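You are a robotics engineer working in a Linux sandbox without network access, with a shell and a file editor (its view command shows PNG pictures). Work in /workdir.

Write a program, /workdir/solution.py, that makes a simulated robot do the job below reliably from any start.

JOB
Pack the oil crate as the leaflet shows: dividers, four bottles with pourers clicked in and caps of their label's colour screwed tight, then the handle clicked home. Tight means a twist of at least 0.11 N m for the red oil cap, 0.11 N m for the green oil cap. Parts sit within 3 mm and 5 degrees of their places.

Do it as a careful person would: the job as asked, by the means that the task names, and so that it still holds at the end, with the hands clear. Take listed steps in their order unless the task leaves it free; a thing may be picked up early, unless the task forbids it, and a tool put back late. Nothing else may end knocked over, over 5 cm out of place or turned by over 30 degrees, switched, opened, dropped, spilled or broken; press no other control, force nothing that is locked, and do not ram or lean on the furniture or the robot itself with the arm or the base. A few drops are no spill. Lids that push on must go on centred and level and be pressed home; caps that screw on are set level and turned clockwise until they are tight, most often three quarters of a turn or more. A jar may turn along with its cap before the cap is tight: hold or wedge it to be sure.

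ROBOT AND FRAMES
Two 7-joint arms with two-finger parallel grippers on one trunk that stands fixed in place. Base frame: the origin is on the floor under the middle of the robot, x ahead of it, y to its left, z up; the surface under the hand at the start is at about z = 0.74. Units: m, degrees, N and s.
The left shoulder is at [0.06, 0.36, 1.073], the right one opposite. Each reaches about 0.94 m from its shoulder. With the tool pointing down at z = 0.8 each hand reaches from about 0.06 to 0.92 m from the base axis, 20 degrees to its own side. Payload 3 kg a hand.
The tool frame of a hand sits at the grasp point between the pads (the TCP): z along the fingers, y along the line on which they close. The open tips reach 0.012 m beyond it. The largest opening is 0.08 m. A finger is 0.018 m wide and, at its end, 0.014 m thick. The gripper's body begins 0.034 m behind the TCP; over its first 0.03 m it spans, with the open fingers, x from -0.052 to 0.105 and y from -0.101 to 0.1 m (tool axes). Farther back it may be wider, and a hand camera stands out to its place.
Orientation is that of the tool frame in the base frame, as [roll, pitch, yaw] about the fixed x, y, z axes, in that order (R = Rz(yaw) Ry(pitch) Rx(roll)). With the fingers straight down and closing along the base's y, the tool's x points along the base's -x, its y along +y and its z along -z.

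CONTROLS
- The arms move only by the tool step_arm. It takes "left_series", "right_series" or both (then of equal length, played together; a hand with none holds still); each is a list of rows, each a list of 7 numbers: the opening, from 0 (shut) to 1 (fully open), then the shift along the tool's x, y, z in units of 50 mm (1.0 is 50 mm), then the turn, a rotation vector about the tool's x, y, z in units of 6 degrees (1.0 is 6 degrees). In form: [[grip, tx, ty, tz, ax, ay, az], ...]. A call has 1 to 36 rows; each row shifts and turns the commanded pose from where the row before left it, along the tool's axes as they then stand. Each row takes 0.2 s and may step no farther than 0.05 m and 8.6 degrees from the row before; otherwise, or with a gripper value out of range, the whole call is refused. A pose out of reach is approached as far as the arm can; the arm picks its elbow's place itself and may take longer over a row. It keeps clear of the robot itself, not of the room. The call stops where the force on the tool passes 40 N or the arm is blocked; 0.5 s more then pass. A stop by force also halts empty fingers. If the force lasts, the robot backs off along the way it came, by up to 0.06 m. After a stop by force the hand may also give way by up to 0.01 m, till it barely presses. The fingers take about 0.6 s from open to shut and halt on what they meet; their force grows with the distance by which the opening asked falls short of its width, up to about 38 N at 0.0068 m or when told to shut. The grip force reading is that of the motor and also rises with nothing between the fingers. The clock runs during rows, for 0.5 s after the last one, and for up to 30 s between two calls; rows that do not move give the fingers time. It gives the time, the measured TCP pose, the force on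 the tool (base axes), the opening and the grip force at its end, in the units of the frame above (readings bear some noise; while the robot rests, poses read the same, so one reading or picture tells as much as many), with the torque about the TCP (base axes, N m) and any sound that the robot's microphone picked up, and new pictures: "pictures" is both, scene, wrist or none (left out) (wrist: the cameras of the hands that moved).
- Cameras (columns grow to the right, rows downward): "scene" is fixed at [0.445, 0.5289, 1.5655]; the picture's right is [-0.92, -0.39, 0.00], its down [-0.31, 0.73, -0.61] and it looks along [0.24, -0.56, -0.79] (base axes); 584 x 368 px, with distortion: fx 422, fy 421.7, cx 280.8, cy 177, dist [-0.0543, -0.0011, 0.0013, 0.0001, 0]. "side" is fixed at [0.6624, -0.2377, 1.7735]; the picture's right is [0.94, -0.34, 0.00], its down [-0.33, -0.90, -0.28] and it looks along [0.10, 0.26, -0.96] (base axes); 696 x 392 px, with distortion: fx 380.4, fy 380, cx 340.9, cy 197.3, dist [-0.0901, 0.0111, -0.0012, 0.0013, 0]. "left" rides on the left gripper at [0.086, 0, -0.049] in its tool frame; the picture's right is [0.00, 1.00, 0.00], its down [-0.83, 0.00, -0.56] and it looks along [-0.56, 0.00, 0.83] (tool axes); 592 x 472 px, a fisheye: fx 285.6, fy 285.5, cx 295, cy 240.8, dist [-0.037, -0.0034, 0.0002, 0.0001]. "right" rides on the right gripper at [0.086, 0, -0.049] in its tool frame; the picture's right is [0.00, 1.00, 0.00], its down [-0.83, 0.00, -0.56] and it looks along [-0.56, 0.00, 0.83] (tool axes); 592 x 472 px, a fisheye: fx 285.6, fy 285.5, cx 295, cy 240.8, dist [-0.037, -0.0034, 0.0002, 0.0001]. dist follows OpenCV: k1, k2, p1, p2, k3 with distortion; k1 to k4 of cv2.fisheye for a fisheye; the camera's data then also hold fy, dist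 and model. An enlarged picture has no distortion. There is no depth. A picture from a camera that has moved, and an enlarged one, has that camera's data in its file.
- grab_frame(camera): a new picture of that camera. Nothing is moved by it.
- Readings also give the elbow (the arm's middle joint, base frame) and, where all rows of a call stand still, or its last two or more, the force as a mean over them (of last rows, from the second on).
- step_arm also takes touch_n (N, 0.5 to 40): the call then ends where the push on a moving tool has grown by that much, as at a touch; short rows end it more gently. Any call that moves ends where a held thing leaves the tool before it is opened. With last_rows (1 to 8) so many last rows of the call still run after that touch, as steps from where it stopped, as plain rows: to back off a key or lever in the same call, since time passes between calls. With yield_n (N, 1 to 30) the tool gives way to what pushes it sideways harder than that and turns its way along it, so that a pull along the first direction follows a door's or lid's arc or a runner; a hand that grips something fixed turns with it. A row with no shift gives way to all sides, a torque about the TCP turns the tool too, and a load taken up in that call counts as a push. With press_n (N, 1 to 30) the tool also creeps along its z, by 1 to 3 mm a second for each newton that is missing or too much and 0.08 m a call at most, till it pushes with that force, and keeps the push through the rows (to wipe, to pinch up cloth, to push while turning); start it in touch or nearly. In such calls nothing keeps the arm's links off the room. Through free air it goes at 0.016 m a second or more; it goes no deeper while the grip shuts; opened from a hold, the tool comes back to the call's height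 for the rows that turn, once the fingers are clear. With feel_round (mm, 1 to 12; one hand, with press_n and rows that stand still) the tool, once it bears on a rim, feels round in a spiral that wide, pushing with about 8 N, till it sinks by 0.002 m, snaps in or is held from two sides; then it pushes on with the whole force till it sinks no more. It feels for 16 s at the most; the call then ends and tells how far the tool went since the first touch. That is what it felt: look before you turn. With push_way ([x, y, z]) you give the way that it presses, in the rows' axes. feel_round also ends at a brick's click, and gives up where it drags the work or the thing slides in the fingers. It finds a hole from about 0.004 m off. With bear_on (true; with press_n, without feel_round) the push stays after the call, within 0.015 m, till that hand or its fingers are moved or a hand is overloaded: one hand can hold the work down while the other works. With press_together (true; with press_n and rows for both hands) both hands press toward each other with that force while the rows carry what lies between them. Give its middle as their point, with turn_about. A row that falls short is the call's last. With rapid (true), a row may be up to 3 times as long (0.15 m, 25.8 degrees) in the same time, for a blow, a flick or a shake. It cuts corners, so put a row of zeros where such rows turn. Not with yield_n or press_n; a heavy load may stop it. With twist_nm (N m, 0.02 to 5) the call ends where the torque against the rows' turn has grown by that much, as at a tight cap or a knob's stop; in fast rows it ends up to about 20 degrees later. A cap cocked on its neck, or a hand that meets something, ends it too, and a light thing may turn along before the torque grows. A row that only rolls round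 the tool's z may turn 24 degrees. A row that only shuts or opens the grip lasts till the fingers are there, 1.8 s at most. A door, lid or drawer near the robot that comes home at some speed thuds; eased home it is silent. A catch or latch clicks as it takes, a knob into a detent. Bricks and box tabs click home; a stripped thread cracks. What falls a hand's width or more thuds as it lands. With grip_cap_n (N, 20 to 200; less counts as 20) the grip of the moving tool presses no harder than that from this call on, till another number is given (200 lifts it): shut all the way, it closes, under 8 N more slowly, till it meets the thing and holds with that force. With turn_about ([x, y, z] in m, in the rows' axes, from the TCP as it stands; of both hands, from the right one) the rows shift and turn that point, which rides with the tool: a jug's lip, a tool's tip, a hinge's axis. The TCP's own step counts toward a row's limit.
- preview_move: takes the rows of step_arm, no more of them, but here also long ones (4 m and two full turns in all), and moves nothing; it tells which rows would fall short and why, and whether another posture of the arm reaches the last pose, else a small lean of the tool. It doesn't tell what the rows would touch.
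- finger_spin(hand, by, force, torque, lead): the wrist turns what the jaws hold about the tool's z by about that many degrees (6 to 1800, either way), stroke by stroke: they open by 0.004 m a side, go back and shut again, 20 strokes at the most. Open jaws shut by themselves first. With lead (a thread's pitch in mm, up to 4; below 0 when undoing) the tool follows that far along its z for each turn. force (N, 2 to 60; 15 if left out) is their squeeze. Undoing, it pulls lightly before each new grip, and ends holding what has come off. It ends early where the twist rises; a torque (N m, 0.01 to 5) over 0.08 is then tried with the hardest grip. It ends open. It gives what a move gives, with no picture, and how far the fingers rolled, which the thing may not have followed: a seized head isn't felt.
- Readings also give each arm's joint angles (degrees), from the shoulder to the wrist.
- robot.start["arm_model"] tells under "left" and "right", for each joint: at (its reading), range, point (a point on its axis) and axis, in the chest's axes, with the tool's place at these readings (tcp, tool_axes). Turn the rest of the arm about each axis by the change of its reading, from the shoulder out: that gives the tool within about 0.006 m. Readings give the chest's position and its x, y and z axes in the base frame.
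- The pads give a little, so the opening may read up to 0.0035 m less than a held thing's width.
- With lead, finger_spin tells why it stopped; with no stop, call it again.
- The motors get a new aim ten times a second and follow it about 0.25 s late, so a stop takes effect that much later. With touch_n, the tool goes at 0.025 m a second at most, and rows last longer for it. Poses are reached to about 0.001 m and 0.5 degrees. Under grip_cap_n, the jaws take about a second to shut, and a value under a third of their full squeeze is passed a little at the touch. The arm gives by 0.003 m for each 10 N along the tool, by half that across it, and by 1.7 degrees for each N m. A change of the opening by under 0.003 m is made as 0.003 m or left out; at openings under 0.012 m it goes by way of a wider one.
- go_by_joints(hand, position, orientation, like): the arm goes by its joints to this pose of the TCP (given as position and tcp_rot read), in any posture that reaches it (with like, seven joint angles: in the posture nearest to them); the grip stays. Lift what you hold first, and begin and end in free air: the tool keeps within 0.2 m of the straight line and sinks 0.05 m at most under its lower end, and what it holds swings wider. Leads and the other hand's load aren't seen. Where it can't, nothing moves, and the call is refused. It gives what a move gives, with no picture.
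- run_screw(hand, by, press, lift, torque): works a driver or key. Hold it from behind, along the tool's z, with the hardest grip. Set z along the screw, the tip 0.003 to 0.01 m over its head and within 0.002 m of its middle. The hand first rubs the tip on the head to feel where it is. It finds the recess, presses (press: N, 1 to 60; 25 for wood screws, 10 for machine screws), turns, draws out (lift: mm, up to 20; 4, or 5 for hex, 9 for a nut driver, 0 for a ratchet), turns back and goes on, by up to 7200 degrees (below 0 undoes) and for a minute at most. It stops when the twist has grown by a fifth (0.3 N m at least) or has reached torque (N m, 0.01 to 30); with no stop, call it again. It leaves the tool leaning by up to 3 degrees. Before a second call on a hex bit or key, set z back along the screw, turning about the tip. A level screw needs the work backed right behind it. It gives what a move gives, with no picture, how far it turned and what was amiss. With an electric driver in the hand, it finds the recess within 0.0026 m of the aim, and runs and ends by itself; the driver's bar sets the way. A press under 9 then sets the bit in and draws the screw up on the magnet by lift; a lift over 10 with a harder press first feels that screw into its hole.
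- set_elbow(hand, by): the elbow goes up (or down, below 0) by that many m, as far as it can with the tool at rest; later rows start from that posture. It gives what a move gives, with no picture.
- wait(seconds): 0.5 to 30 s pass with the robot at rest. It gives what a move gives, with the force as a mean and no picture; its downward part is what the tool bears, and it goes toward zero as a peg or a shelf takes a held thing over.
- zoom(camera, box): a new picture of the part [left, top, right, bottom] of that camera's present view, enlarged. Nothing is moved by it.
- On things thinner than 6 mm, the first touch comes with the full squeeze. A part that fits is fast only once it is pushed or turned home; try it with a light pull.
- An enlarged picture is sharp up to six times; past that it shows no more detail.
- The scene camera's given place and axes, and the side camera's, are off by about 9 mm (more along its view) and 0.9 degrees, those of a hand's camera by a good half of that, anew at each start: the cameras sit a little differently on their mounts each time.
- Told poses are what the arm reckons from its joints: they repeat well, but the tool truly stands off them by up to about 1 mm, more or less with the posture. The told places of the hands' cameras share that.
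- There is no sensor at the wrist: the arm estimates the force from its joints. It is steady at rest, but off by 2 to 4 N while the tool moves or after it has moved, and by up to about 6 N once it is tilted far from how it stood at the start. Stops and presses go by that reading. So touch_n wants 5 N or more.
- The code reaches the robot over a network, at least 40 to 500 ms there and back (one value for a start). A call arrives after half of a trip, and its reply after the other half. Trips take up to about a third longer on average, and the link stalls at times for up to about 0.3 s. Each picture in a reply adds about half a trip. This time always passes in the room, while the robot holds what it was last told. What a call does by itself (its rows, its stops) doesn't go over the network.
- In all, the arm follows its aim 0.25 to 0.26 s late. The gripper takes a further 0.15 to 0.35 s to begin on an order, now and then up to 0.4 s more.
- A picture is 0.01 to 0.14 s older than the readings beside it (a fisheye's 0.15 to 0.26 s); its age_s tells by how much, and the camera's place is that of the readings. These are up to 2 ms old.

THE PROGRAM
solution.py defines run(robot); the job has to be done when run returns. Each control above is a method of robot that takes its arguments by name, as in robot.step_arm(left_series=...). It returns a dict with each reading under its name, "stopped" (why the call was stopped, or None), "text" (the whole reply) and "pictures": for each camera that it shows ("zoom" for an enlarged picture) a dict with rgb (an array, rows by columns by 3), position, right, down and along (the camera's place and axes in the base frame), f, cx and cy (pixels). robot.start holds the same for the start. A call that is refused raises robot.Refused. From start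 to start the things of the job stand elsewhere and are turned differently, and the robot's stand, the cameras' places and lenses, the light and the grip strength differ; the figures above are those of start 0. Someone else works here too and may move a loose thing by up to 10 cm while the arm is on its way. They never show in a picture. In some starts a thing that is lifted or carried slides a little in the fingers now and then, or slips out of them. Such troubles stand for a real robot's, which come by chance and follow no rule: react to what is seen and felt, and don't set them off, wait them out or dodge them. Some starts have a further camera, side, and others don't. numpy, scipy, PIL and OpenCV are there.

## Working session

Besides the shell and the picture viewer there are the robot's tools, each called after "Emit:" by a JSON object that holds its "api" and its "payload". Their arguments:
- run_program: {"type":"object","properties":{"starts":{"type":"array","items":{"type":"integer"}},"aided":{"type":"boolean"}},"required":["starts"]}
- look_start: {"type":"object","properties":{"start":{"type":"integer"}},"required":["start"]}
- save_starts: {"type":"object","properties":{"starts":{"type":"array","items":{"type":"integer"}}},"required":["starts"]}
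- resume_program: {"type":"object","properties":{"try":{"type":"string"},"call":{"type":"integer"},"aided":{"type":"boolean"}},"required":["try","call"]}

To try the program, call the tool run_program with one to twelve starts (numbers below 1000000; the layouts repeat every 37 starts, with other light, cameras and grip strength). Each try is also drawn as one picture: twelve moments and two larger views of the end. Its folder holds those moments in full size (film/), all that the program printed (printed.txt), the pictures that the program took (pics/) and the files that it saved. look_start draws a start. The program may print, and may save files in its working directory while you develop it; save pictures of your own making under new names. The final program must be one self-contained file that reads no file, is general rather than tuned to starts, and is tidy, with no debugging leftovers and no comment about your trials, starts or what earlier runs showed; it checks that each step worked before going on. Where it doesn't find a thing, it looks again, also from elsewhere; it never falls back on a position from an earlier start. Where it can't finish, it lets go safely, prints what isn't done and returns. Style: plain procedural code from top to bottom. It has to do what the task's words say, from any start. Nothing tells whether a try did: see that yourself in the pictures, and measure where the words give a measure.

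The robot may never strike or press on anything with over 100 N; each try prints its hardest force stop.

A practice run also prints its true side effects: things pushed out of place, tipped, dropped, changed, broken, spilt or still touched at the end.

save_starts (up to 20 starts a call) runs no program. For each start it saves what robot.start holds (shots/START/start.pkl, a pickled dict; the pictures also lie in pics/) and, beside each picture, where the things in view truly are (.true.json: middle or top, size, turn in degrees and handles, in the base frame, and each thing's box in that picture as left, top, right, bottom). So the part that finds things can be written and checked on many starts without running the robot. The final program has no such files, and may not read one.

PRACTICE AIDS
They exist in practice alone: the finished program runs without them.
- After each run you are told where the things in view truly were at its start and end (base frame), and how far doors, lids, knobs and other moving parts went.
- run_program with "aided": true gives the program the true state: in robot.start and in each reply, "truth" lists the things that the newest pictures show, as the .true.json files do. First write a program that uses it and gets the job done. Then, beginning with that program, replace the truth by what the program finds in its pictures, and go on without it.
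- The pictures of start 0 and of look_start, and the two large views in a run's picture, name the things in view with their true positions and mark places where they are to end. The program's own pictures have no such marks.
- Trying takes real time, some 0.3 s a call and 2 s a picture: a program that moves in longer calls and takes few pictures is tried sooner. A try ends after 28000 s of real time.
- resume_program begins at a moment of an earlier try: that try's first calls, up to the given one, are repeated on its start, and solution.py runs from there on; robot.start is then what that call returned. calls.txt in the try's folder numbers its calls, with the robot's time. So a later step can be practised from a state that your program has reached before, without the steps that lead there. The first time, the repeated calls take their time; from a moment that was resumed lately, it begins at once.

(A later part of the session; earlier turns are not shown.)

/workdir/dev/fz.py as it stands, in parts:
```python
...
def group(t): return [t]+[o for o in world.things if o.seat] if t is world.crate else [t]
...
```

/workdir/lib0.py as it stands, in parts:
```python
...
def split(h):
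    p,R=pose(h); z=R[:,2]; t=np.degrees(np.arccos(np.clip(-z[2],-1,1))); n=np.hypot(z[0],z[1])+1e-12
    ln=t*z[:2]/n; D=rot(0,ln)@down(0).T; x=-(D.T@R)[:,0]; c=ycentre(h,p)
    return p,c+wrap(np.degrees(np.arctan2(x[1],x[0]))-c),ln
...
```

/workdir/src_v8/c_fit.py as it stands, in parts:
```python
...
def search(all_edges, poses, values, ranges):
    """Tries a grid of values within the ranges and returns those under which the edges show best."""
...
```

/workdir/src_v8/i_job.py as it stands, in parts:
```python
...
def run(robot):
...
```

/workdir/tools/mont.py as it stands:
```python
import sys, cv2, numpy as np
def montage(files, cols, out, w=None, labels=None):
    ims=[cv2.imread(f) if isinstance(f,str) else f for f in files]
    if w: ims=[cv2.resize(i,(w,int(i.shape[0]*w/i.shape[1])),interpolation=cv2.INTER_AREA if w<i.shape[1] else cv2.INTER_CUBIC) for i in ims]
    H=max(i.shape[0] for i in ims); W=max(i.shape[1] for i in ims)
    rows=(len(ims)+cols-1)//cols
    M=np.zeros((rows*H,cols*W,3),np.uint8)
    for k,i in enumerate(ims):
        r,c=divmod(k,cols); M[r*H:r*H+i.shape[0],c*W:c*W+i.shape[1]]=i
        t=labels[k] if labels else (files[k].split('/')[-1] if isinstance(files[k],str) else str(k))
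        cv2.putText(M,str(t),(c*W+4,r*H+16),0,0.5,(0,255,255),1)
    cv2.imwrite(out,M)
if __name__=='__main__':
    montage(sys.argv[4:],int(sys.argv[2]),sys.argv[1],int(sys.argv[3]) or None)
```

Emit:
{"api": "run_program", "payload": {"starts": [157,158,159,160,161,162,163,164], "aided": true}}

```text
start 157: the program ran to its end; ended at 1409 s after 514 calls; force stops 0; side effects: none; picture: runs/061_start157/film.png
truly, at the start (base frame, m): oil gift crate middle [0.764, 0.02, 0.773], turned -60.0 degrees; slotted divider middle [0.841, 0.279, 0.773], turned -88.0 degrees; slotted divider middle [0.886, 0.28, 0.773], turned -88.0 degrees; sesame oil bottle middle [0.779, 0.314, 0.809], turned 141.0 degrees; sesame oil bottle middle [0.77, -0.275, 0.809], turned -90.0 degrees; perilla oil bottle middle [0.795, 0.227, 0.809], turned -118.0 degrees; perilla oil bottle middle [0.754, -0.141, 0.809], turned 152.0 degrees; oil pourer middle [0.642, 0.43, 0.751], turned 68.0 degrees; red oil cap middle [0.715, 0.212, 0.76], turned -38.0 degrees; oil pourer middle [0.685, -0.266, 0.756], turned -60.0 degrees; red oil cap middle [0.769, -0.211, 0.76], turned -24.0 degrees; oil pourer middle [0.632, 0.244, 0.756], turned -92.0 degrees; green oil cap middle [0.698, 0.301, 0.76], turned 10.0 degrees; oil pourer middle [0.7, -0.197, 0.756], turned -90.0 degrees; green oil cap middle [0.605, -0.087, 0.755], turned -1.0 degrees; crate handle middle [0.88, -0.225, 0.825], turned -90.0 degrees
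truly, at the end (base frame, m): oil gift crate middle [0.687, 0.009, 0.773], turned -60.0 degrees; slotted divider middle [0.687, 0.009, 0.776], turned -60.0 degrees; slotted divider middle [0.687, 0.009, 0.776], turned -150.0 degrees; sesame oil bottle middle [0.65, 0.017, 0.812], turned 120.0 degrees; sesame oil bottle middle [0.677, -0.027, 0.812], turned -60.0 degrees; perilla oil bottle middle [0.723, -0.001, 0.812], turned -58.0 degrees; perilla oil bottle middle [0.698, 0.045, 0.812], turned 120.0 degrees; red oil cap middle [0.677, -0.027, 0.879], turned -53.0 degrees; red oil cap middle [0.65, 0.017, 0.879], turned 22.0 degrees; green oil cap middle [0.698, 0.045, 0.879], turned -20.0 degrees; green oil cap middle [0.723, -0.001, 0.879], turned 61.0 degrees; crate handle middle [0.867, 0.062, 0.82], turned 90.0 degrees; divider tray middle [0.753, 0.275, 0.748], turned -87.0 degrees; handle tray middle [0.775, -0.225, 0.752], turned -90.0 degrees; oil crate leaflet middle [1.062, 0.001, 0.873], turned -90.0 degrees; patchwork cloth middle [0.979, -0.533, 0.764], its own corners [[0.982, -0.545, 0.746], [0.95, -0.649, 0.746], [1.009, -0.497, 0.771], [0.948, -0.48, 0.754]], 15% lying open
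Trouble: the red cap isn't where it was.
Trouble: the handle slipped out of the right hand.
Trouble: the fingers didn't close well on the handle.
Trouble: the fingers didn't close well on the handle.
Trouble: the fingers didn't close well on the handle.
Trouble: the fingers didn't close well on the handle.
Trouble: the fingers didn't close well on the handle.
Trouble: the fingers didn't close well on the handle.
Trouble: the fingers didn't close well on the handle.
VERDICT 19 ['handle OUT']

start 158: the program ran to its end; ended at 1711 s after 581 calls; force stops 0; side effects: none; picture: runs/061_start158/film.png
truly, at the start (base frame, m): oil gift crate middle [0.775, -0.072, 0.773], turned 10.0 degrees; slotted divider middle [0.795, 0.185, 0.773], turned -90.0 degrees; slotted divider middle [0.84, 0.185, 0.773], turned -90.0 degrees; sesame oil bottle middle [0.732, 0.2, 0.809], turned -171.0 degrees; sesame oil bottle middle [0.622, -0.151, 0.804], turned -167.0 degrees; perilla oil bottle middle [0.741, 0.098, 0.809], turned -1.0 degrees; perilla oil bottle middle [0.745, -0.352, 0.809], turned 68.0 degrees; oil pourer middle [0.573, 0.039, 0.751], turned 100.0 degrees; red oil cap middle [0.664, 0.078, 0.76], turned 161.0 degrees; oil pourer middle [0.68, -0.365, 0.756], turned -12.0 degrees; red oil cap middle [0.661, -0.259, 0.76], turned -113.0 degrees; oil pourer middle [0.531, 0.145, 0.75], turned -95.0 degrees; green oil cap middle [0.668, 0.259, 0.76], turned 65.0 degrees; oil pourer middle [0.738, -0.259, 0.756], turned 87.0 degrees; green oil cap middle [0.6, -0.447, 0.76], turned -156.0 degrees; crate handle middle [0.833, -0.346, 0.825], turned -89.0 degrees
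truly, at the end (base frame, m): oil gift crate middle [0.686, -0.036, 0.773], turned 2.0 degrees; slotted divider middle [0.686, -0.037, 0.776], turned 2.0 degrees; slotted divider middle [0.686, -0.037, 0.776], turned -88.0 degrees; sesame oil bottle middle [0.659, -0.011, 0.812], turned -177.0 degrees; sesame oil bottle middle [0.712, -0.01, 0.812], turned -178.0 degrees; perilla oil bottle middle [0.713, -0.062, 0.812], turned 2.0 degrees; perilla oil bottle middle [0.659, -0.064, 0.812], turned -178.0 degrees; red oil cap middle [0.659, -0.011, 0.879], turned -166.0 degrees; red oil cap middle [0.712, -0.01, 0.879], turned -154.0 degrees; green oil cap middle [0.659, -0.064, 0.879], turned 83.0 degrees; green oil cap middle [0.713, -0.062, 0.879], turned 162.0 degrees; crate handle middle [0.854, -0.307, 0.825], turned -101.0 degrees; handle tray middle [0.728, -0.348, 0.752], turned -89.0 degrees; divider tray middle [0.725, 0.185, 0.748], turned -90.0 degrees; oil crate leaflet middle [1.005, -0.001, 0.873], turned -92.0 degrees; patchwork cloth middle [0.929, -0.633, 0.764], its own corners [[0.932, -0.645, 0.746], [0.9, -0.749, 0.746], [0.959, -0.597, 0.771], [0.898, -0.58, 0.754]], 15% lying open
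Trouble: the divider won't go in.
Trouble: the handle slipped out of the right hand.
Trouble: the handle slipped out of the right hand.
Trouble: the fingers didn't close well on the handle.
Trouble: the fingers didn't close well on the handle.
Trouble: the fingers didn't close well on the handle.
Trouble: the fingers didn't close well on the handle.
Trouble: the fingers didn't close well on the handle.
Trouble: the fingers didn't close well on the handle.
VERDICT 19 ['handle OUT']

start 159: the program ran to its end; ended at 1667 s after 558 calls; force stops 0; side effects: none; picture: runs/061_start159/film.png
truly, at the start (base frame, m): oil gift crate middle [0.793, -0.088, 0.773], turned -161.0 degrees; slotted divider middle [0.845, 0.185, 0.773], turned -90.0 degrees; slotted divider middle [0.89, 0.185, 0.773], turned -90.0 degrees; sesame oil bottle middle [0.789, 0.281, 0.809], turned -48.0 degrees; sesame oil bottle middle [0.686, -0.313, 0.809], turned 178.0 degrees; perilla oil bottle middle [0.801, 0.195, 0.809], turned -172.0 degrees; perilla oil bottle middle [0.757, -0.25, 0.809], turned 73.0 degrees; oil pourer middle [0.623, 0.328, 0.751], turned -127.0 degrees; red oil cap middle [0.644, 0.102, 0.76], turned -130.0 degrees; oil pourer middle [0.689, -0.257, 0.756], turned -31.0 degrees; red oil cap middle [0.661, -0.065, 0.755], turned 128.0 degrees; oil pourer middle [0.651, 0.193, 0.756], turned -132.0 degrees; green oil cap middle [0.67, 0.27, 0.76], turned -90.0 degrees; oil pourer middle [0.742, -0.331, 0.756], turned 147.0 degrees; green oil cap middle [0.652, -0.416, 0.76], turned -92.0 degrees; crate handle middle [0.865, -0.339, 0.825], turned -92.0 degrees
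truly, at the end (base frame, m): oil gift crate middle [0.666, -0.035, 0.773], turned 175.0 degrees; slotted divider middle [0.666, -0.036, 0.776], turned -5.0 degrees; slotted divider middle [0.666, -0.035, 0.776], turned -95.0 degrees; sesame oil bottle middle [0.642, -0.006, 0.812], turned -5.0 degrees; sesame oil bottle middle [0.695, -0.011, 0.812], turned 177.0 degrees; perilla oil bottle middle [0.69, -0.065, 0.812], turned 175.0 degrees; perilla oil bottle middle [0.638, -0.06, 0.812], turned 176.0 degrees; red oil cap middle [0.642, -0.006, 0.879], turned -77.0 degrees; red oil cap middle [0.695, -0.011, 0.879], turned 124.0 degrees; green oil cap middle [0.69, -0.065, 0.879], turned -72.0 degrees; green oil cap middle [0.638, -0.06, 0.879], turned -82.0 degrees; crate handle middle [0.91, -0.346, 0.766], turned -97.0 degrees; handle tray middle [0.794, -0.257, 0.752], turned -142.0 degrees; oil crate leaflet middle [1.094, -0.108, 0.873], turned -78.0 degrees; patchwork cloth middle [0.979, -0.633, 0.764], its own corners [[0.982, -0.645, 0.746], [0.95, -0.749, 0.746], [1.009, -0.597, 0.771], [0.948, -0.58, 0.754]], 15% lying open; flat bamboo basket middle [0.955, -0.645, 0.757], turned -90.0 degrees
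Trouble: the handle slipped out of the right hand.
Trouble: the handle can't be made out.
Trouble: no way is found to pack a handle.
Trouble: the handle can't be made out in the fingers.
Trouble: no way is found to pack a handle.
Trouble: no way is found to pack a handle.
Trouble: no way is found to pack a handle.
Trouble: no way is found to pack a handle.
Trouble: no way is found to pack a handle.
VERDICT 20 ['handle OUT']

start 160: the program ran to its end; ended at 1687 s after 530 calls; force stops 3, the hardest at 40 N; side effects: none; picture: runs/061_start160/film.png
truly, at the start (base frame, m): oil gift crate middle [0.705, -0.019, 0.773], turned -17.0 degrees; slotted divider middle [0.846, 0.23, 0.773], turned -90.0 degrees; slotted divider middle [0.891, 0.23, 0.773], turned -90.0 degrees; sesame oil bottle middle [0.752, 0.303, 0.809], turned -10.0 degrees; sesame oil bottle middle [0.764, -0.316, 0.809], turned -89.0 degrees; perilla oil bottle middle [0.772, 0.167, 0.809], turned 98.0 degrees; perilla oil bottle middle [0.79, -0.179, 0.809], turned -108.0 degrees; oil pourer middle [0.674, 0.286, 0.756], turned -72.0 degrees; red oil cap middle [0.598, 0.136, 0.755], turned -1.0 degrees; oil pourer middle [0.683, -0.238, 0.756], turned -140.0 degrees; red oil cap middle [0.662, -0.183, 0.76], turned -89.0 degrees; oil pourer middle [0.646, 0.231, 0.756], turned -39.0 degrees; green oil cap middle [0.603, 0.297, 0.755], turned -22.0 degrees; oil pourer middle [0.777, -0.241, 0.756], turned 86.0 degrees; green oil cap middle [0.692, -0.36, 0.76], turned -121.0 degrees; crate handle middle [0.873, -0.265, 0.825], turned -89.0 degrees
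truly, at the end (base frame, m): oil gift crate middle [0.714, -0.015, 0.773], turned -18.0 degrees; slotted divider middle [0.714, -0.015, 0.776], turned -109.0 degrees; sesame oil bottle middle [0.731, -0.05, 0.812], turned -19.0 degrees; sesame oil bottle middle [0.681, -0.032, 0.812], turned -18.0 degrees; perilla oil bottle middle [0.698, 0.018, 0.812], turned 161.0 degrees; perilla oil bottle middle [0.748, 0.001, 0.812], turned 162.0 degrees; red oil cap middle [0.731, -0.05, 0.879], turned -48.0 degrees; red oil cap middle [0.681, -0.032, 0.879], turned -64.0 degrees; green oil cap middle [0.698, 0.018, 0.879], turned -27.0 degrees; green oil cap middle [0.748, 0.001, 0.879], turned 175.0 degrees; crate handle middle [0.714, -0.015, 0.856], turned -18.0 degrees
Trouble: the handle slipped out of the right hand.
Trouble: the handle can't be made out.
Trouble: the arm was stopped: stopped in row 32 (right hand): the force on the tool passed its limit at 40 N (the readings are from after the stop); the commanded pose is now the measured one.
Trouble: the arm was stopped: stopped in row 33 (right hand): the force on the tool passed its limit at 40 N (the readings are from after the stop); the commanded pose is now the measured one.
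Trouble: the handle can't be made out.
Trouble: the arm was stopped: stopped in row 30 (right hand): the force on the tool passed its limit at 40 N (the readings are from after the stop); the commanded pose is now the measured one.
The crate is packed.
VERDICT 16 []

start 161: the program ran to its end; ended at 1031 s after 387 calls; force stops 0; side effects: none; picture: runs/061_start161/film.png
truly, at the start (base frame, m): oil gift crate middle [0.691, -0.072, 0.773], turned -176.0 degrees; slotted divider middle [0.695, 0.185, 0.773], turned -90.0 degrees; slotted divider middle [0.74, 0.185, 0.773], turned -90.0 degrees; sesame oil bottle middle [0.645, 0.273, 0.809], turned -104.0 degrees; sesame oil bottle middle [0.61, -0.382, 0.809], turned -89.0 degrees; perilla oil bottle middle [0.594, 0.113, 0.809], turned 59.0 degrees; perilla oil bottle middle [0.619, -0.315, 0.809], turned -109.0 degrees; oil pourer middle [0.55, 0.213, 0.756], turned -90.0 degrees; red oil cap middle [0.496, 0.192, 0.76], turned 135.0 degrees; oil pourer middle [0.54, -0.362, 0.756], turned -89.0 degrees; red oil cap middle [0.518, -0.147, 0.755], turned 117.0 degrees; oil pourer middle [0.457, 0.123, 0.751], turned -130.0 degrees; green oil cap middle [0.54, 0.269, 0.76], turned -150.0 degrees; oil pourer middle [0.538, -0.306, 0.756], turned -89.0 degrees; green oil cap middle [0.491, -0.312, 0.76], turned 83.0 degrees; crate handle middle [0.719, -0.329, 0.825], turned -89.0 degrees
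truly, at the end (base frame, m): oil gift crate middle [0.668, -0.046, 0.773], turned -176.0 degrees; sesame oil bottle middle [0.64, -0.021, 0.812], turned -176.0 degrees; sesame oil bottle middle [0.694, -0.018, 0.812], turned 4.0 degrees; perilla oil bottle middle [0.643, -0.074, 0.812], turned 4.0 degrees; perilla oil bottle middle [0.697, -0.071, 0.812], turned 5.0 degrees; red oil cap middle [0.64, -0.021, 0.879], turned 91.0 degrees; red oil cap middle [0.694, -0.018, 0.879], turned 84.0 degrees; green oil cap middle [0.697, -0.071, 0.879], turned -101.0 degrees; green oil cap middle [0.643, -0.074, 0.879], turned 132.0 degrees; crate handle middle [0.668, -0.046, 0.856], turned -176.0 degrees; handle tray middle [0.614, -0.332, 0.752], turned -89.0 degrees
Trouble: the handle slipped out of the right hand.
The crate is packed.
VERDICT 16 []

start 162: the program ran to its end; ended at 1372 s after 461 calls; force stops 3, the hardest at 40 N; side effects: none; picture: runs/061_start162/film.png
truly, at the start (base frame, m): oil gift crate middle [0.795, -0.03, 0.773], turned -10.0 degrees; slotted divider middle [0.799, 0.255, 0.773], turned -91.0 degrees; slotted divider middle [0.844, 0.254, 0.773], turned -91.0 degrees; sesame oil bottle middle [0.734, 0.323, 0.809], turned -163.0 degrees; sesame oil bottle middle [0.707, -0.329, 0.809], turned -15.0 degrees; perilla oil bottle middle [0.73, 0.218, 0.809], turned 89.0 degrees; perilla oil bottle middle [0.651, -0.192, 0.809], turned -18.0 degrees; oil pourer middle [0.566, 0.087, 0.751], turned -111.0 degrees; red oil cap middle [0.646, 0.224, 0.76], turned -137.0 degrees; oil pourer middle [0.62, -0.296, 0.756], turned -86.0 degrees; red oil cap middle [0.61, -0.128, 0.755], turned 60.0 degrees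; oil pourer middle [0.552, 0.129, 0.751], turned -7.0 degrees; green oil cap middle [0.658, 0.281, 0.76], turned -163.0 degrees; oil pourer middle [0.711, -0.198, 0.756], turned 43.0 degrees; green oil cap middle [0.62, -0.36, 0.76], turned -90.0 degrees; crate handle middle [0.83, -0.275, 0.825], turned -90.0 degrees
truly, at the end (base frame, m): oil gift crate middle [0.711, 0.003, 0.773], turned -4.0 degrees; slotted divider middle [0.71, 0.003, 0.776], turned -4.0 degrees; slotted divider middle [0.711, 0.003, 0.776], turned -94.0 degrees; sesame oil bottle middle [0.735, -0.025, 0.812], turned 177.0 degrees; sesame oil bottle middle [0.681, -0.021, 0.812], turned -4.0 degrees; perilla oil bottle middle [0.686, 0.032, 0.812], turned -1.0 degrees; perilla oil bottle middle [0.74, 0.028, 0.812], turned -4.0 degrees; red oil cap middle [0.681, -0.021, 0.879], turned -126.0 degrees; red oil cap middle [0.735, -0.025, 0.879], turned 12.0 degrees; green oil cap middle [0.74, 0.028, 0.879], turned -153.0 degrees; green oil cap middle [0.686, 0.032, 0.879], turned -71.0 degrees; crate handle middle [0.865, -0.037, 0.806], turned 46.0 degrees; oil crate leaflet middle [1.013, -0.026, 0.873], turned -87.0 degrees; divider tray middle [0.73, 0.256, 0.748], turned -91.0 degrees; handle tray middle [0.725, -0.275, 0.752], turned -90.0 degrees
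Trouble: the handle slipped out of the right hand.
Trouble: no way is found to pack a handle.
Trouble: the arm was stopped: stopped in row 12 (left hand): the force on the tool passed its limit at 40 N (the readings are from after the stop); the commanded pose is now the measured one.
Trouble: no way is found to pack a handle.
Trouble: no way is found to pack a handle.
Trouble: the arm was stopped: stopped in row 12 (left hand): the force on the tool passed its limit at 40 N (the readings are from after the stop); the commanded pose is now the measured one.
Trouble: no way is found to pack a handle.
Trouble: the arm was stopped: stopped in row 12 (left hand): the force on the tool passed its limit at 40 N (the readings are from after the stop); the commanded pose is now the measured one.
Trouble: no way is found to pack a handle.
VERDICT 19 ['handle OUT']

start 163: the program ran to its end; ended at 2227 s after 555 calls; force stops 0; side effects: none; picture: runs/061_start163/film.png
truly, at the start (base frame, m): oil gift crate middle [0.682, -0.103, 0.773], turned 75.0 degrees; slotted divider middle [0.695, 0.185, 0.773], turned -90.0 degrees; slotted divider middle [0.74, 0.185, 0.773], turned -90.0 degrees; sesame oil bottle middle [0.581, 0.256, 0.809], turned 105.0 degrees; sesame oil bottle middle [0.621, -0.373, 0.809], turned 116.0 degrees; perilla oil bottle middle [0.62, 0.153, 0.809], turned -22.0 degrees; perilla oil bottle middle [0.648, -0.274, 0.809], turned -48.0 degrees; oil pourer middle [0.603, 0.329, 0.751], turned 23.0 degrees; red oil cap middle [0.492, 0.154, 0.76], turned 48.0 degrees; oil pourer middle [0.531, -0.332, 0.756], turned -148.0 degrees; red oil cap middle [0.524, -0.258, 0.76], turned -96.0 degrees; oil pourer middle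 [0.556, 0.131, 0.756], turned -48.0 degrees; green oil cap middle [0.452, 0.223, 0.755], turned 19.0 degrees; oil pourer middle [0.51, -0.13, 0.751], turned -173.0 degrees; green oil cap middle [0.49, -0.38, 0.76], turned -63.0 degrees; crate handle middle [0.723, -0.365, 0.825], turned -96.0 degrees
truly, at the end (base frame, m): oil gift crate middle [0.597, -0.064, 0.773], turned 77.0 degrees; slotted divider middle [0.597, -0.064, 0.776], turned -103.0 degrees; slotted divider middle [0.597, -0.064, 0.776], turned -13.0 degrees; sesame oil bottle middle [0.564, -0.083, 0.812], turned 77.0 degrees; sesame oil bottle middle [0.577, -0.032, 0.812], turned -102.0 degrees; perilla oil bottle middle [0.629, -0.045, 0.812], turned -103.0 degrees; perilla oil bottle middle [0.616, -0.096, 0.812], turned 77.0 degrees; red oil cap middle [0.564, -0.083, 0.879], turned 68.0 degrees; red oil cap middle [0.577, -0.032, 0.879], turned -47.0 degrees; green oil cap middle [0.629, -0.045, 0.879], turned -38.0 degrees; green oil cap middle [0.616, -0.096, 0.879], turned -31.0 degrees; crate handle middle [0.693, -0.144, 0.806], turned 90.0 degrees; handle tray middle [0.619, -0.354, 0.752], turned -96.0 degrees
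Trouble: the crate isn't where it was.
Trouble: the handle slipped out of the right hand.
Trouble: the handle can't be made out.
Trouble: the handle can't be made out.
Trouble: the handle can't be made out.
Trouble: can't find: handle.
Trouble: the handle isn't where it was.
Trouble: the handle can't be made out.
Trouble: can't find: handle.
Trouble: the handle can't be made out.
Not done: handle.
VERDICT 16 ['handle OUT']

start 164: the program ran to its end; ended at 1598 s after 510 calls; force stops 0; side effects: none; picture: runs/061_start164/film.png
truly, at the start (base frame, m): oil gift crate middle [0.792, -0.115, 0.773], turned -22.0 degrees; slotted divider middle [0.785, 0.15, 0.773], turned -88.0 degrees; slotted divider middle [0.83, 0.151, 0.773], turned -88.0 degrees; sesame oil bottle middle [0.709, 0.197, 0.809], turned -88.0 degrees; sesame oil bottle middle [0.651, -0.346, 0.809], turned 94.0 degrees; perilla oil bottle middle [0.737, 0.074, 0.809], turned -65.0 degrees; perilla oil bottle middle [0.759, -0.4, 0.809], turned -118.0 degrees; oil pourer middle [0.567, -0.012, 0.751], turned 78.0 degrees; red oil cap middle [0.651, 0.06, 0.76], turned -146.0 degrees; oil pourer middle [0.65, -0.403, 0.756], turned -90.0 degrees; red oil cap middle [0.71, -0.323, 0.76], turned 25.0 degrees; oil pourer middle [0.626, 0.146, 0.756], turned -13.0 degrees; green oil cap middle [0.621, 0.218, 0.76], turned 57.0 degrees; oil pourer middle [0.624, -0.23, 0.751], turned 47.0 degrees; green oil cap middle [0.612, -0.522, 0.755], turned 46.0 degrees; crate handle middle [0.83, -0.375, 0.825], turned -90.0 degrees
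truly, at the end (base frame, m): oil gift crate middle [0.612, -0.121, 0.773], turned 14.0 degrees; slotted divider middle [0.612, -0.121, 0.776], turned -166.0 degrees; slotted divider middle [0.612, -0.121, 0.776], turned -76.0 degrees; sesame oil bottle middle [0.592, -0.153, 0.812], turned -166.0 degrees; sesame oil bottle middle [0.644, -0.14, 0.812], turned -166.0 degrees; perilla oil bottle middle [0.632, -0.09, 0.812], turned 14.0 degrees; perilla oil bottle middle [0.581, -0.102, 0.812], turned 14.0 degrees; red oil cap middle [0.592, -0.153, 0.879], turned -176.0 degrees; red oil cap middle [0.644, -0.14, 0.879], turned 53.0 degrees; green oil cap middle [0.632, -0.09, 0.879], turned 85.0 degrees; green oil cap middle [0.581, -0.102, 0.879], turned 14.0 degrees; crate handle middle [0.8, -0.168, 0.806], turned 105.0 degrees; oil crate leaflet middle [1.008, -0.173, 0.873], turned -91.0 degrees; handle tray middle [0.725, -0.375, 0.752], turned -90.0 degrees; divider tray middle [0.716, 0.147, 0.748], turned -88.0 degrees
Trouble: the divider won't go in.
Trouble: the green bottle slipped out of the left hand.
Trouble: the handle slipped out of the right hand.
Trouble: no way is found to pack a handle.
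Trouble: no way is found to pack a handle.
Trouble: no way is found to pack a handle.
Trouble: no way is found to pack a handle.
Trouble: no way is found to pack a handle.
Trouble: no way is found to pack a handle.
VERDICT 18 ['handle OUT']
```

```bash
cd /workdir; for s in 157 158 159; do echo "== $s"; awk '/FORCED SLIP/{f=1} f' runs/061_start$s/log.txt | grep -E "FORCED|TROUBLE|STOCK|INSPECT|TAKE|PASS|SLIDE|DRAG|grip|locate handle|width" | cut -c1-190 | head -22; done
```

```text
== 157
400 1063s FORCED SLIP handle 1 row 6
401 1068s TROUBLE the handle slipped out of the right hand
409 1091s STOCK missing [] []
409 1091s TAKE left handle [0.869, 0.062, 0.89] yaw -90 lean 21 -> seat [0.688, 0.008, 0.926] yaw -60 lean 21 cost 4.2
411 1108s   locate handle True q 0.58 n 279 moved [ 0.5 -1.9 -0.2] err [ 2.1 -1.8 -0.2] yaw -1.4 tilt 0.0/180
415 1113s TROUBLE the fingers didn't close well on the handle
423 1136s STOCK missing [] []
423 1136s TAKE left handle [0.868, 0.062, 0.89] yaw -90 lean 21 -> seat [0.688, 0.008, 0.926] yaw -60 lean 21 cost 7.2
426 1154s   locate handle True q 0.56 n 280 moved [ 1.1 -1.7 -0. ] err [ 2.3 -1.8 -0. ] yaw -1.6 tilt 0.0/180
429 1160s TROUBLE the fingers didn't close well on the handle
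437 1184s STOCK missing [] []
437 1184s TAKE left handle [0.868, 0.062, 0.89] yaw -89 lean 21 -> seat [0.688, 0.008, 0.926] yaw -60 lean 21 cost 10.2
440 1199s   locate handle True q 0.59 n 280 moved [ 1.  -1.5  0.1] err [ 2.5 -1.9  0.1] yaw -1.5 tilt 0.0/180
443 1203s TROUBLE the fingers didn't close well on the handle
451 1228s STOCK missing [] []
451 1228s TAKE left handle [0.868, 0.061, 0.89] yaw -90 lean 21 -> seat [0.688, 0.008, 0.926] yaw -60 lean 21 cost 13.1
454 1242s   locate handle True q 0.61 n 280 moved [ 1.2 -1.  -0. ] err [ 2.1 -1.7 -0. ] yaw -1.5 tilt 0.0/180
458 1248s TROUBLE the fingers didn't close well on the handle
466 1272s STOCK missing [] []
466 1272s TAKE left handle [0.869, 0.062, 0.89] yaw -90 lean 21 -> seat [0.688, 0.008, 0.926] yaw -60 lean 21 cost 16.2
468 1285s   locate handle True q 0.61 n 280 moved [ 0.7 -1.2 -0. ] err [ 2.3 -1.6 -0. ] yaw -1.5 tilt 0.0/180
473 1291s TROUBLE the fingers didn't close well on the handle
== 158
463 1294s FORCED SLIP handle 1 row 6
464 1300s TROUBLE the handle slipped out of the right hand
472 1324s STOCK missing [] [('handle', [0.87, -0.498, 0.803], 88)]
476 1369s INSPECT handle [0.911, -0.355, 0.761] q 0.50 err [-15.2  -1.5   3. ] yaw 0.1 tilt 95.4/96
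476 1369s TAKE left handle [0.875, -0.295, 0.773] yaw 4 lean 10 -> seat [0.685, -0.037, 0.926] yaw 2 lean 6 cost 8.1
477 1390s   locate handle True q 0.36 n 228 moved [5.2 0.4 0.1] err [-10.   -0.2   3.1] yaw 0.7 tilt 95.4/96
480 1396s PASS handle by right w 4.1
482 1400s TROUBLE the handle slipped out of the right hand
490 1423s STOCK missing [] []
490 1423s TAKE right handle [0.854, -0.307, 0.895] yaw 79 lean 3 -> seat [0.685, -0.037, 0.926] yaw 2 lean 3 cost 0.6
493 1442s   locate handle True q 0.64 n 165 moved [-0.   1.  -0.1] err [ 0.1  1.4 -0.1] yaw 0.1 tilt 0.0/180
496 1447s TROUBLE the fingers didn't close well on the handle
504 1473s STOCK missing [] []
504 1473s TAKE right handle [0.854, -0.307, 0.895] yaw 79 lean 3 -> seat [0.685, -0.037, 0.926] yaw 2 lean 3 cost 3.6
507 1487s   locate handle True q 0.63 n 165 moved [-0.3  1.2 -0.1] err [-0.1  1.  -0.1] yaw 0.1 tilt 0.0/180
511 1494s TROUBLE the fingers didn't close well on the handle
519 1519s STOCK missing [] []
519 1519s TAKE right handle [0.854, -0.307, 0.895] yaw -101 lean 3 -> seat [0.685, -0.037, 0.926] yaw 2 lean 3 cost 1.1
523 1538s   locate handle True q 0.61 n 186 moved [-0.5 -0.3 -0.3] err [-0.2 -0.3 -0.3] yaw 0.0 tilt 0.0/180
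526 1544s TROUBLE the fingers didn't close well on the handle
534 1567s STOCK missing [] []
534 1567s TAKE right handle [0.855, -0.307, 0.895] yaw 79 lean 3 -> seat [0.685, -0.037, 0.926] yaw 2 lean 3 cost 6.6
== 159
429 1053s FORCED SLIP handle 1 row 2
430 1059s TROUBLE the handle slipped out of the right hand
438 1079s STOCK missing [] [('handle', [0.905, -0.602, 0.745], 90)]
442 1128s TROUBLE the handle can't be made out
449 1163s STOCK missing [] [('handle', [0.885, -0.339, 0.834], 18)]
455 1210s INSPECT handle [0.884, -0.339, 0.835] q 0.59 err [4.1 0.3 1. ] yaw -1.5 tilt 16.9/12
455 1210s DRAG False [0. 0.] turn 0
455 1210s TROUBLE no way is found to pack a handle
462 1251s STOCK missing [] [('handle', [0.877, -0.339, 0.834], 17)]
468 1274s INSPECT handle [0.879, -0.339, 0.835] q 0.58 err [2.8 0.2 1.9] yaw -0.9 tilt 11.9/9
468 1274s TAKE right handle [0.893, -0.339, 0.903] yaw 87 lean 12 -> seat [0.666, -0.036, 0.926] yaw -5 lean 24 cost 4.5
469 1295s   locate handle True q 0.41 n 279 moved [-0.4  0.1 -0. ] err [2.4 0.7 1.8] yaw 0.6 tilt 11.9/9
472 1299s   width 0.0129 J r [2.6, 61.1, -2.0, 50.9, 1.1, 55.7, -87.0]
476 1308s   grip handle False q 0.24 n 368 wide 0.43 change [ 0.  0. -0.] [ 0. -0.  0.] err [  5.6  52.1 -17.4] yaw -0.7 tilt 0.1/47
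476 1308s TROUBLE the handle can't be made out in the fingers
490 1347s   locate handle False q 0.20 n 965 moved [0. 0. 0.] err [-31.6   7.7  68.8] yaw 5.6 tilt 11.9/85
490 1347s STOCK missing [] [('handle', [0.91, -0.346, 0.763], 84)]
494 1378s INSPECT handle [0.91, -0.346, 0.764] q 0.70 err [-0.3  0.2 -2. ] yaw -0.0 tilt 84.7/85
494 1378s SLIDE handle None
494 1378s DRAG False [0. 0.] turn 0
494 1378s TROUBLE no way is found to pack a handle
501 1407s STOCK missing [] [('handle', [0.911, -0.345, 0.764], 85)]
```

```bash
cd /workdir && python - <<'E'
import re,glob,subprocess
fs=[]
for s in range(157,165):
    d='runs/061_start%d'%s
    f=sorted(glob.glob(d+'/film/*.png'))
    log=open(d+'/log.txt').read()
    t=int(re.search(r'(\d+)s FORCED',log).group(1))
    ts=[(int(re.search(r'_(\d+)s',x).group(1)),x) for x in f]
    after=[x for tt,x in ts if tt>t+3]
    print(s,t,[tt for tt,_ in ts])
    fs.append(after[0])
print(subprocess.run(['python','tools/mont.py','view/h8.png','4','480']+fs))
E
```

```text
157 1063 [0, 66, 103, 142, 208, 291, 405, 612, 945, 1136, 1330, 1409]
158 1294 [0, 69, 107, 158, 232, 332, 513, 712, 1084, 1305, 1542, 1711]
159 1053 [0, 65, 100, 153, 220, 314, 484, 769, 1124, 1325, 1554, 1667]
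160 1119 [0, 68, 102, 176, 251, 348, 484, 716, 1060, 1346, 1583, 1687]
161 943 [0, 57, 81, 119, 149, 187, 232, 289, 364, 624, 889, 1031]
162 911 [0, 68, 95, 139, 179, 259, 320, 517, 737, 1087, 1273, 1372]
163 1092 [0, 68, 127, 183, 293, 410, 665, 1089, 1378, 1639, 2056, 2227]
164 1144 [0, 75, 112, 158, 228, 318, 452, 617, 1024, 1218, 1439, 1598]
CompletedProcess(args=['python', 'tools/mont.py', 'view/h8.png', '4', '480', 'runs/061_start157/film/09_1136s.png', 'runs/061_start158/film/09_1305s.png', 'runs/061_start159/film/08_1124s.png', 'runs/061_start160/film/09_1346s.png', 'runs/061_start161/film/11_1031s.png', 'runs/061_start162/film/09_1087s.png', 'runs/061_start163/film/08_1378s.png', 'runs/061_start164/film/09_1218s.png'], returncode=0)
```

View /workdir/view/h8.png

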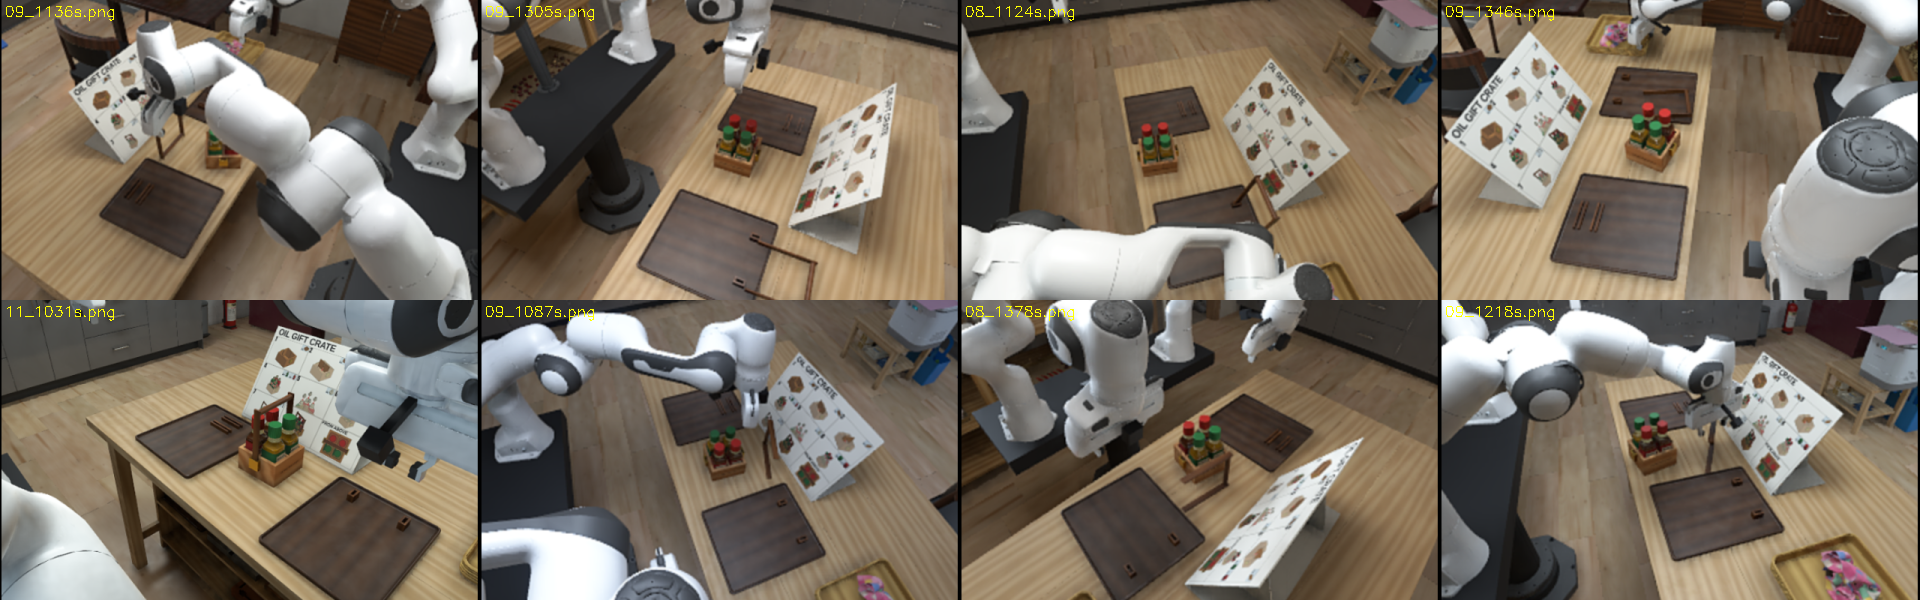

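```bash
cd /workdir && python - <<'E'
import re,glob
for d in sorted(glob.glob('runs/0[2-6]*_start*')):
    try: L=open(d+'/log.txt').read().split('\n')
    except: continue
    forced=False
    for i,l in enumerate(L):
        if 'FORCED' in l: forced=True
        if 'TROUBLE' in l and 'slipped' in l:
            if forced: forced=False;continue
            j=max(k for k in range(i) if ' width ' in L[k] or k==0)
            n0,n1=int(L[j].split()[0]),int(l.split()[0]);t0,t1=int(L[j].split()[1][:-1]),int(l.split()[1][:-1])
            tk=[x for x in L[:i] if 'TAKE' in x]
            st=[x for x in L[i:i+14] if 'STOCK' in x or 'TRUTH' in x]
            print(d[5:],l.split('TROUBLE the ')[1].split(' slipped')[0],'calls',n1-n0,'dt',t1-t0,tk[-1].split('[')[1].split(']')[0] if tk else '','|',(st[0].split('s ',1)[1][:80] if st else ''))
E
```

```text
033_start26 crate calls 2 dt 4 0.72, -0.182, 0.798 | TRUTH crate None off by [ 11.  -5. -20.] tilt 0
035_start25 divider calls 1 dt 1 0.791, 0.157, 0.792 | TRUTH divider None off by [ -3.  -5. -25.] tilt 176
035_start26 divider calls 2 dt 4 0.845, 0.165, 0.792 | STOCK missing [] [('divider', [0.766, 0.203, 0.747], 90)]
035_start30 crate calls 1 dt 1 0.688, -0.049, 0.798 | TRUTH crate None off by [ -1.   3. -25.] tilt 0
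035_start32 red bottle calls 2 dt 3 0.52, -0.03, 0.861 | STOCK missing [] [('red bottle', [0.602, -0.088, 0.763], 90)]
036_start5 green bottle calls 1 dt 2 0.62, 0.193, 0.866 | 
038_start2 red bottle calls 1 dt 1 0.726, 0.226, 0.866 | STOCK missing [] []
039_start13 green bottle calls 1 dt 1 0.618, -0.001, 0.927 | STOCK missing [] [('green bottle', [0.62, 0.0, 0.867], 8)]
039_start13 green bottle calls 1 dt 1 0.619, -0.316, 0.866 | STOCK missing [] []
042_start61 green bottle calls 1 dt 2 0.753, -0.186, 0.866 | STOCK missing [] []
046_start64 pourer calls 2 dt 5 0.586, 0.356, 0.766 | STOCK missing [] [('pourer', [0.621, 0.042, 0.751], 112)]
046_start71 green cap calls 2 dt 4 0.553, -0.387, 0.767 | STOCK missing [] []
047_start64 pourer calls 2 dt 3 0.623, 0.043, 0.755 | STOCK missing [] [('pourer', [0.664, 0.121, 0.756], 64)]
047_start64 pourer calls 2 dt 3 0.664, 0.123, 0.762 | STOCK missing [] []
052_start83 red bottle calls 2 dt 3 0.769, 0.467, 0.861 | STOCK missing [] [('red bottle', [0.703, 0.374, 0.774], 87)]
058_start122 green cap calls 2 dt 2 0.651, -0.416, 0.772 | STOCK missing [] [('green cap', [0.628, -0.436, 0.761], 90)]
058_start125 green bottle calls 2 dt 2 0.73, 0.218, 0.866 | STOCK missing [] []
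058_start125 pourer calls 2 dt 4 0.71, -0.197, 0.772 | STOCK missing [] [('pourer', [0.553, -0.066, 0.752], 180)]
060_start145 crate calls 2 dt 3 0.712, -0.072, 0.798 | TRUTH crate None off by [ 18. -12. -25.] tilt 0
060_start149 red bottle calls 2 dt 3 0.767, 0.284, 0.866 | STOCK missing [] []
060_start150 red bottle calls 2 dt 3 0.755, -0.36, 0.866 | STOCK missing [] []
060_start150 green bottle calls 1 dt 1 0.745, -0.239, 0.866 | STOCK missing [] []
060_start154 green bottle calls 1 dt 2 0.733, -0.367, 0.866 | STOCK missing [] []
060_start155 pourer calls 1 dt 1 0.531, 0.111, 0.772 | STOCK missing [] []
061_start158 handle calls 20 dt 107 0.875, -0.295, 0.773 | STOCK missing [] []
061_start164 green bottle calls 1 dt 2 0.737, 0.073, 0.866 | STOCK missing [] []
```

```bash
cd /workdir && for s in 160 162 163 164; do echo "== $s"; awk '/FORCED SLIP/{f=1} f' runs/061_start$s/log.txt | grep -E "FORCED|TROUBLE|STOCK|INSPECT|TAKE|PASS|SLIDE|grip|locate handle|width|passed its|cannot" | grep -v "arm was stopped" | cut -c1-175 | head -24; done
```

```text
== 160
417 1119s FORCED SLIP handle 1 row 10
418 1125s TROUBLE the handle slipped out of the right hand
426 1152s STOCK missing [] [('handle', [0.927, -0.46, 0.805], 90)]
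429 1197s TROUBLE the handle can't be made out
436 1238s STOCK missing [] [('handle', [0.912, -0.544, 0.751], 92)]
439 1285s     r  {} [0.8369, -0.5287, 0.7863] [179.8, 0.1, 162.9] F [0.0, 0.9, 2.1] w 0.0799 ['stopped in row 32 (right hand): the force on the tool passed its limit at 40 N (
446 1308s   locate handle False q 0.45 n 931 moved [0. 0. 0.] err [ 208.1 -333.1   -7.3] yaw -12.5 tilt 92.2/90
446 1308s STOCK missing [] [('handle', [0.912, -0.543, 0.75], 92)]
449 1346s     r  {} [0.8386, -0.5271, 0.787] [-179.7, -0.5, 162.6] F [-0.7, -1.2, 1.8] w 0.0799 ['stopped in row 33 (right hand): the force on the tool passed its limit at 40 
456 1369s   locate handle False q 0.46 n 937 moved [0. 0. 0.] err [ 207.9 -332.4   -7.6] yaw -11.6 tilt 92.2/90
456 1369s STOCK missing [] [('handle', [0.911, -0.543, 0.75], 92)]
462 1418s TROUBLE the handle can't be made out
469 1450s STOCK missing ['handle'] []
474 1484s STOCK missing ['handle'] []
479 1517s STOCK missing [] [('handle', [0.704, -0.211, 0.758], 90)]
482 1542s     r  {} [0.7019, -0.2096, 0.7568] [179.7, 0.0, -171.5] F [-0.2, -0.6, 3.5] w 0.0799 ['stopped in row 30 (right hand): the force on the tool passed its limit at 40 
489 1566s STOCK missing [] [('handle', [0.704, -0.209, 0.758], 90)]
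493 1587s INSPECT handle [0.704, -0.209, 0.758] q 0.69 err [0.3 0.3 0.3] yaw 0.1 tilt 90.3/90
493 1587s TAKE left handle [0.748, -0.264, 0.76] yaw -167 lean 3 -> seat [0.714, -0.014, 0.926] yaw -18 lean 0 cost 5.3
494 1606s   locate handle True q 0.63 n 224 moved [ 0.  -0.5 -0. ] err [ 0.3 -0.   0.3] yaw -0.1 tilt 90.3/90
497 1611s PASS handle by right w 4.4
500 1626s   grip handle True q 0.62 n 368 change [-0.4 -0.2  0.5] [-0.2 -0.3 -0.2] err [-0.1  0.8  0.8] yaw 0.4 tilt 44.6/45
501 1628s   grip handle True q 0.62 n 347 change [ 0.4 -0.1 -0.4] [ 0.1  0.1 -0. ] err [-0.2  0.3  0.8] yaw 0.4 tilt 44.8/45
508 1644s   width 0.0129 J l [21.1, 28.2, -3.8, 88.9, 53.1, 59.3, -188.8]
== 162
355 911s FORCED SLIP handle 1 row 10
356 917s TROUBLE the handle slipped out of the right hand
364 936s STOCK missing [] [('handle', [0.864, -0.036, 0.806], 90)]
367 976s INSPECT handle [0.865, -0.037, 0.806] q 0.81 err [ 0.  -0.2  0.3] yaw -82.0 tilt 89.9/90
367 976s SLIDE handle None
367 976s TROUBLE no way is found to pack a handle
374 1010s STOCK missing [] [('handle', [0.864, -0.036, 0.806], 90)]
377 1024s     l  {} [0.7712, 0.0093, 0.9063] [179.9, 0.1, 58.7] F [-0.1, 0.2, 3.4] w 0.0796 ['stopped in row 12 (left hand): the force on the tool passed its limit at 40 N (th
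384 1046s STOCK missing [] [('handle', [0.864, -0.037, 0.806], 90)]
389 1064s INSPECT handle [0.865, -0.037, 0.806] q 0.80 err [-0.  -0.2  0.2] yaw -77.0 tilt 89.9/90
389 1064s SLIDE handle None
389 1064s TROUBLE no way is found to pack a handle
396 1105s STOCK missing [] [('handle', [0.864, -0.037, 0.806], 90)]
402 1124s INSPECT handle [0.865, -0.037, 0.806] q 0.78 err [-0.3 -0.1  0.2] yaw -76.6 tilt 89.9/90
402 1124s SLIDE handle None
402 1124s TROUBLE no way is found to pack a handle
409 1162s STOCK missing [] [('handle', [0.864, -0.037, 0.806], 90)]
411 1174s     l  {} [0.7714, 0.0086, 0.9058] [-179.4, -0.1, 58.6] F [-1.3, -0.5, 3.0] w 0.0797 ['stopped in row 12 (left hand): the force on the tool passed its limit at 40 N 
418 1196s STOCK missing [] [('handle', [0.865, -0.037, 0.806], 90)]
423 1217s INSPECT handle [0.865, -0.037, 0.806] q 0.79 err [-0.1 -0.1  0.1] yaw -71.1 tilt 90.0/90
423 1217s SLIDE handle None
423 1217s TROUBLE no way is found to pack a handle
430 1254s STOCK missing [] [('handle', [0.865, -0.036, 0.806], 90)]
432 1264s     l  {} [0.7711, 0.0092, 0.9057] [-179.5, -0.1, 58.9] F [-0.4, -0.6, 3.0] w 0.0796 ['stopped in row 12 (left hand): the force on the tool passed its limit at 40 N 
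== 163
391 1092s FORCED SLIP handle 1 row 8
392 1097s TROUBLE the handle slipped out of the right hand
400 1121s STOCK missing ['handle'] []
405 1173s STOCK missing [] [('handle', [0.81, -0.494, 0.8], 89)]
409 1218s TROUBLE the handle can't be made out
416 1261s STOCK missing ['handle'] []
421 1307s STOCK missing [] [('handle', [0.779, -0.492, 0.801], 88)]
425 1352s TROUBLE the handle can't be made out
432 1389s STOCK missing ['handle'] []
437 1424s STOCK missing ['handle'] []
442 1456s STOCK missing ['handle'] []
447 1490s STOCK missing [] [('handle', [0.777, -0.498, 0.796], 88)]
451 1533s TROUBLE the handle can't be made out
458 1570s STOCK missing ['handle'] []
463 1610s STOCK missing ['handle'] []
468 1654s STOCK missing ['handle'] []
473 1698s STOCK missing ['handle'] []
473 1698s TROUBLE can't find: handle
480 1738s STOCK missing [] [('handle', [0.311, -0.577, 0.819], 117)]
485 1775s INSPECT handle [0.191, -0.76, 0.782] q 0.49 err [-501.5 -615.9  -23.9] yaw 58.7 tilt 58.6/90
485 1775s TAKE right handle [0.225, -0.71, 0.819] yaw -29 lean 53 -> seat [0.596, -0.064, 0.926] yaw 76 lean 6 cost 1.0
486 1790s   locate handle False q 0.30 n 153 moved [0. 0. 0.] err [-501.5 -615.9  -23.9] yaw 58.7 tilt 58.6/90
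486 1790s TROUBLE the handle isn't where it was
493 1813s   locate handle False q 0.45 n 688 moved [0. 0. 0.] err [-501.5 -615.9  -23.9] yaw 58.7 tilt 58.6/90
== 164
427 1144s FORCED SLIP handle 1 row 9
428 1149s TROUBLE the handle slipped out of the right hand
436 1173s STOCK missing [] [('handle', [0.8, -0.167, 0.806], 90)]
440 1218s INSPECT handle [0.799, -0.168, 0.806] q 0.69 err [-0.6 -0.3  0.3] yaw -45.5 tilt 90.2/90
440 1218s SLIDE handle None
440 1218s TROUBLE no way is found to pack a handle
447 1265s STOCK missing [] [('handle', [0.799, -0.169, 0.806], 90)]
451 1287s INSPECT handle [0.799, -0.168, 0.806] q 0.68 err [-0.5 -0.2  0.2] yaw -67.2 tilt 90.2/90
451 1287s SLIDE handle None
451 1287s TROUBLE no way is found to pack a handle
458 1330s STOCK missing [] [('handle', [0.799, -0.169, 0.806], 90)]
462 1351s INSPECT handle [0.799, -0.168, 0.806] q 0.68 err [-0.8 -0.4  0.5] yaw -16.4 tilt 90.3/90
462 1351s SLIDE handle None
462 1351s TROUBLE no way is found to pack a handle
469 1389s STOCK missing [] [('handle', [0.799, -0.169, 0.806], 90)]
473 1410s INSPECT handle [0.799, -0.168, 0.806] q 0.66 err [-1.  -0.2  0.4] yaw -29.8 tilt 90.3/90
473 1410s SLIDE handle None
473 1410s TROUBLE no way is found to pack a handle
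480 1443s STOCK missing [] [('handle', [0.799, -0.169, 0.806], 90)]
484 1464s INSPECT handle [0.799, -0.168, 0.806] q 0.68 err [-0.6 -0.1  0.3] yaw -5.2 tilt 90.2/90
484 1464s SLIDE handle None
484 1464s TROUBLE no way is found to pack a handle
491 1496s STOCK missing [] [('handle', [0.799, -0.169, 0.806], 90)]
495 1516s INSPECT handle [0.8, -0.168, 0.806] q 0.67 err [-0.4 -0.4  0.3] yaw -16.8 tilt 90.2/90
```

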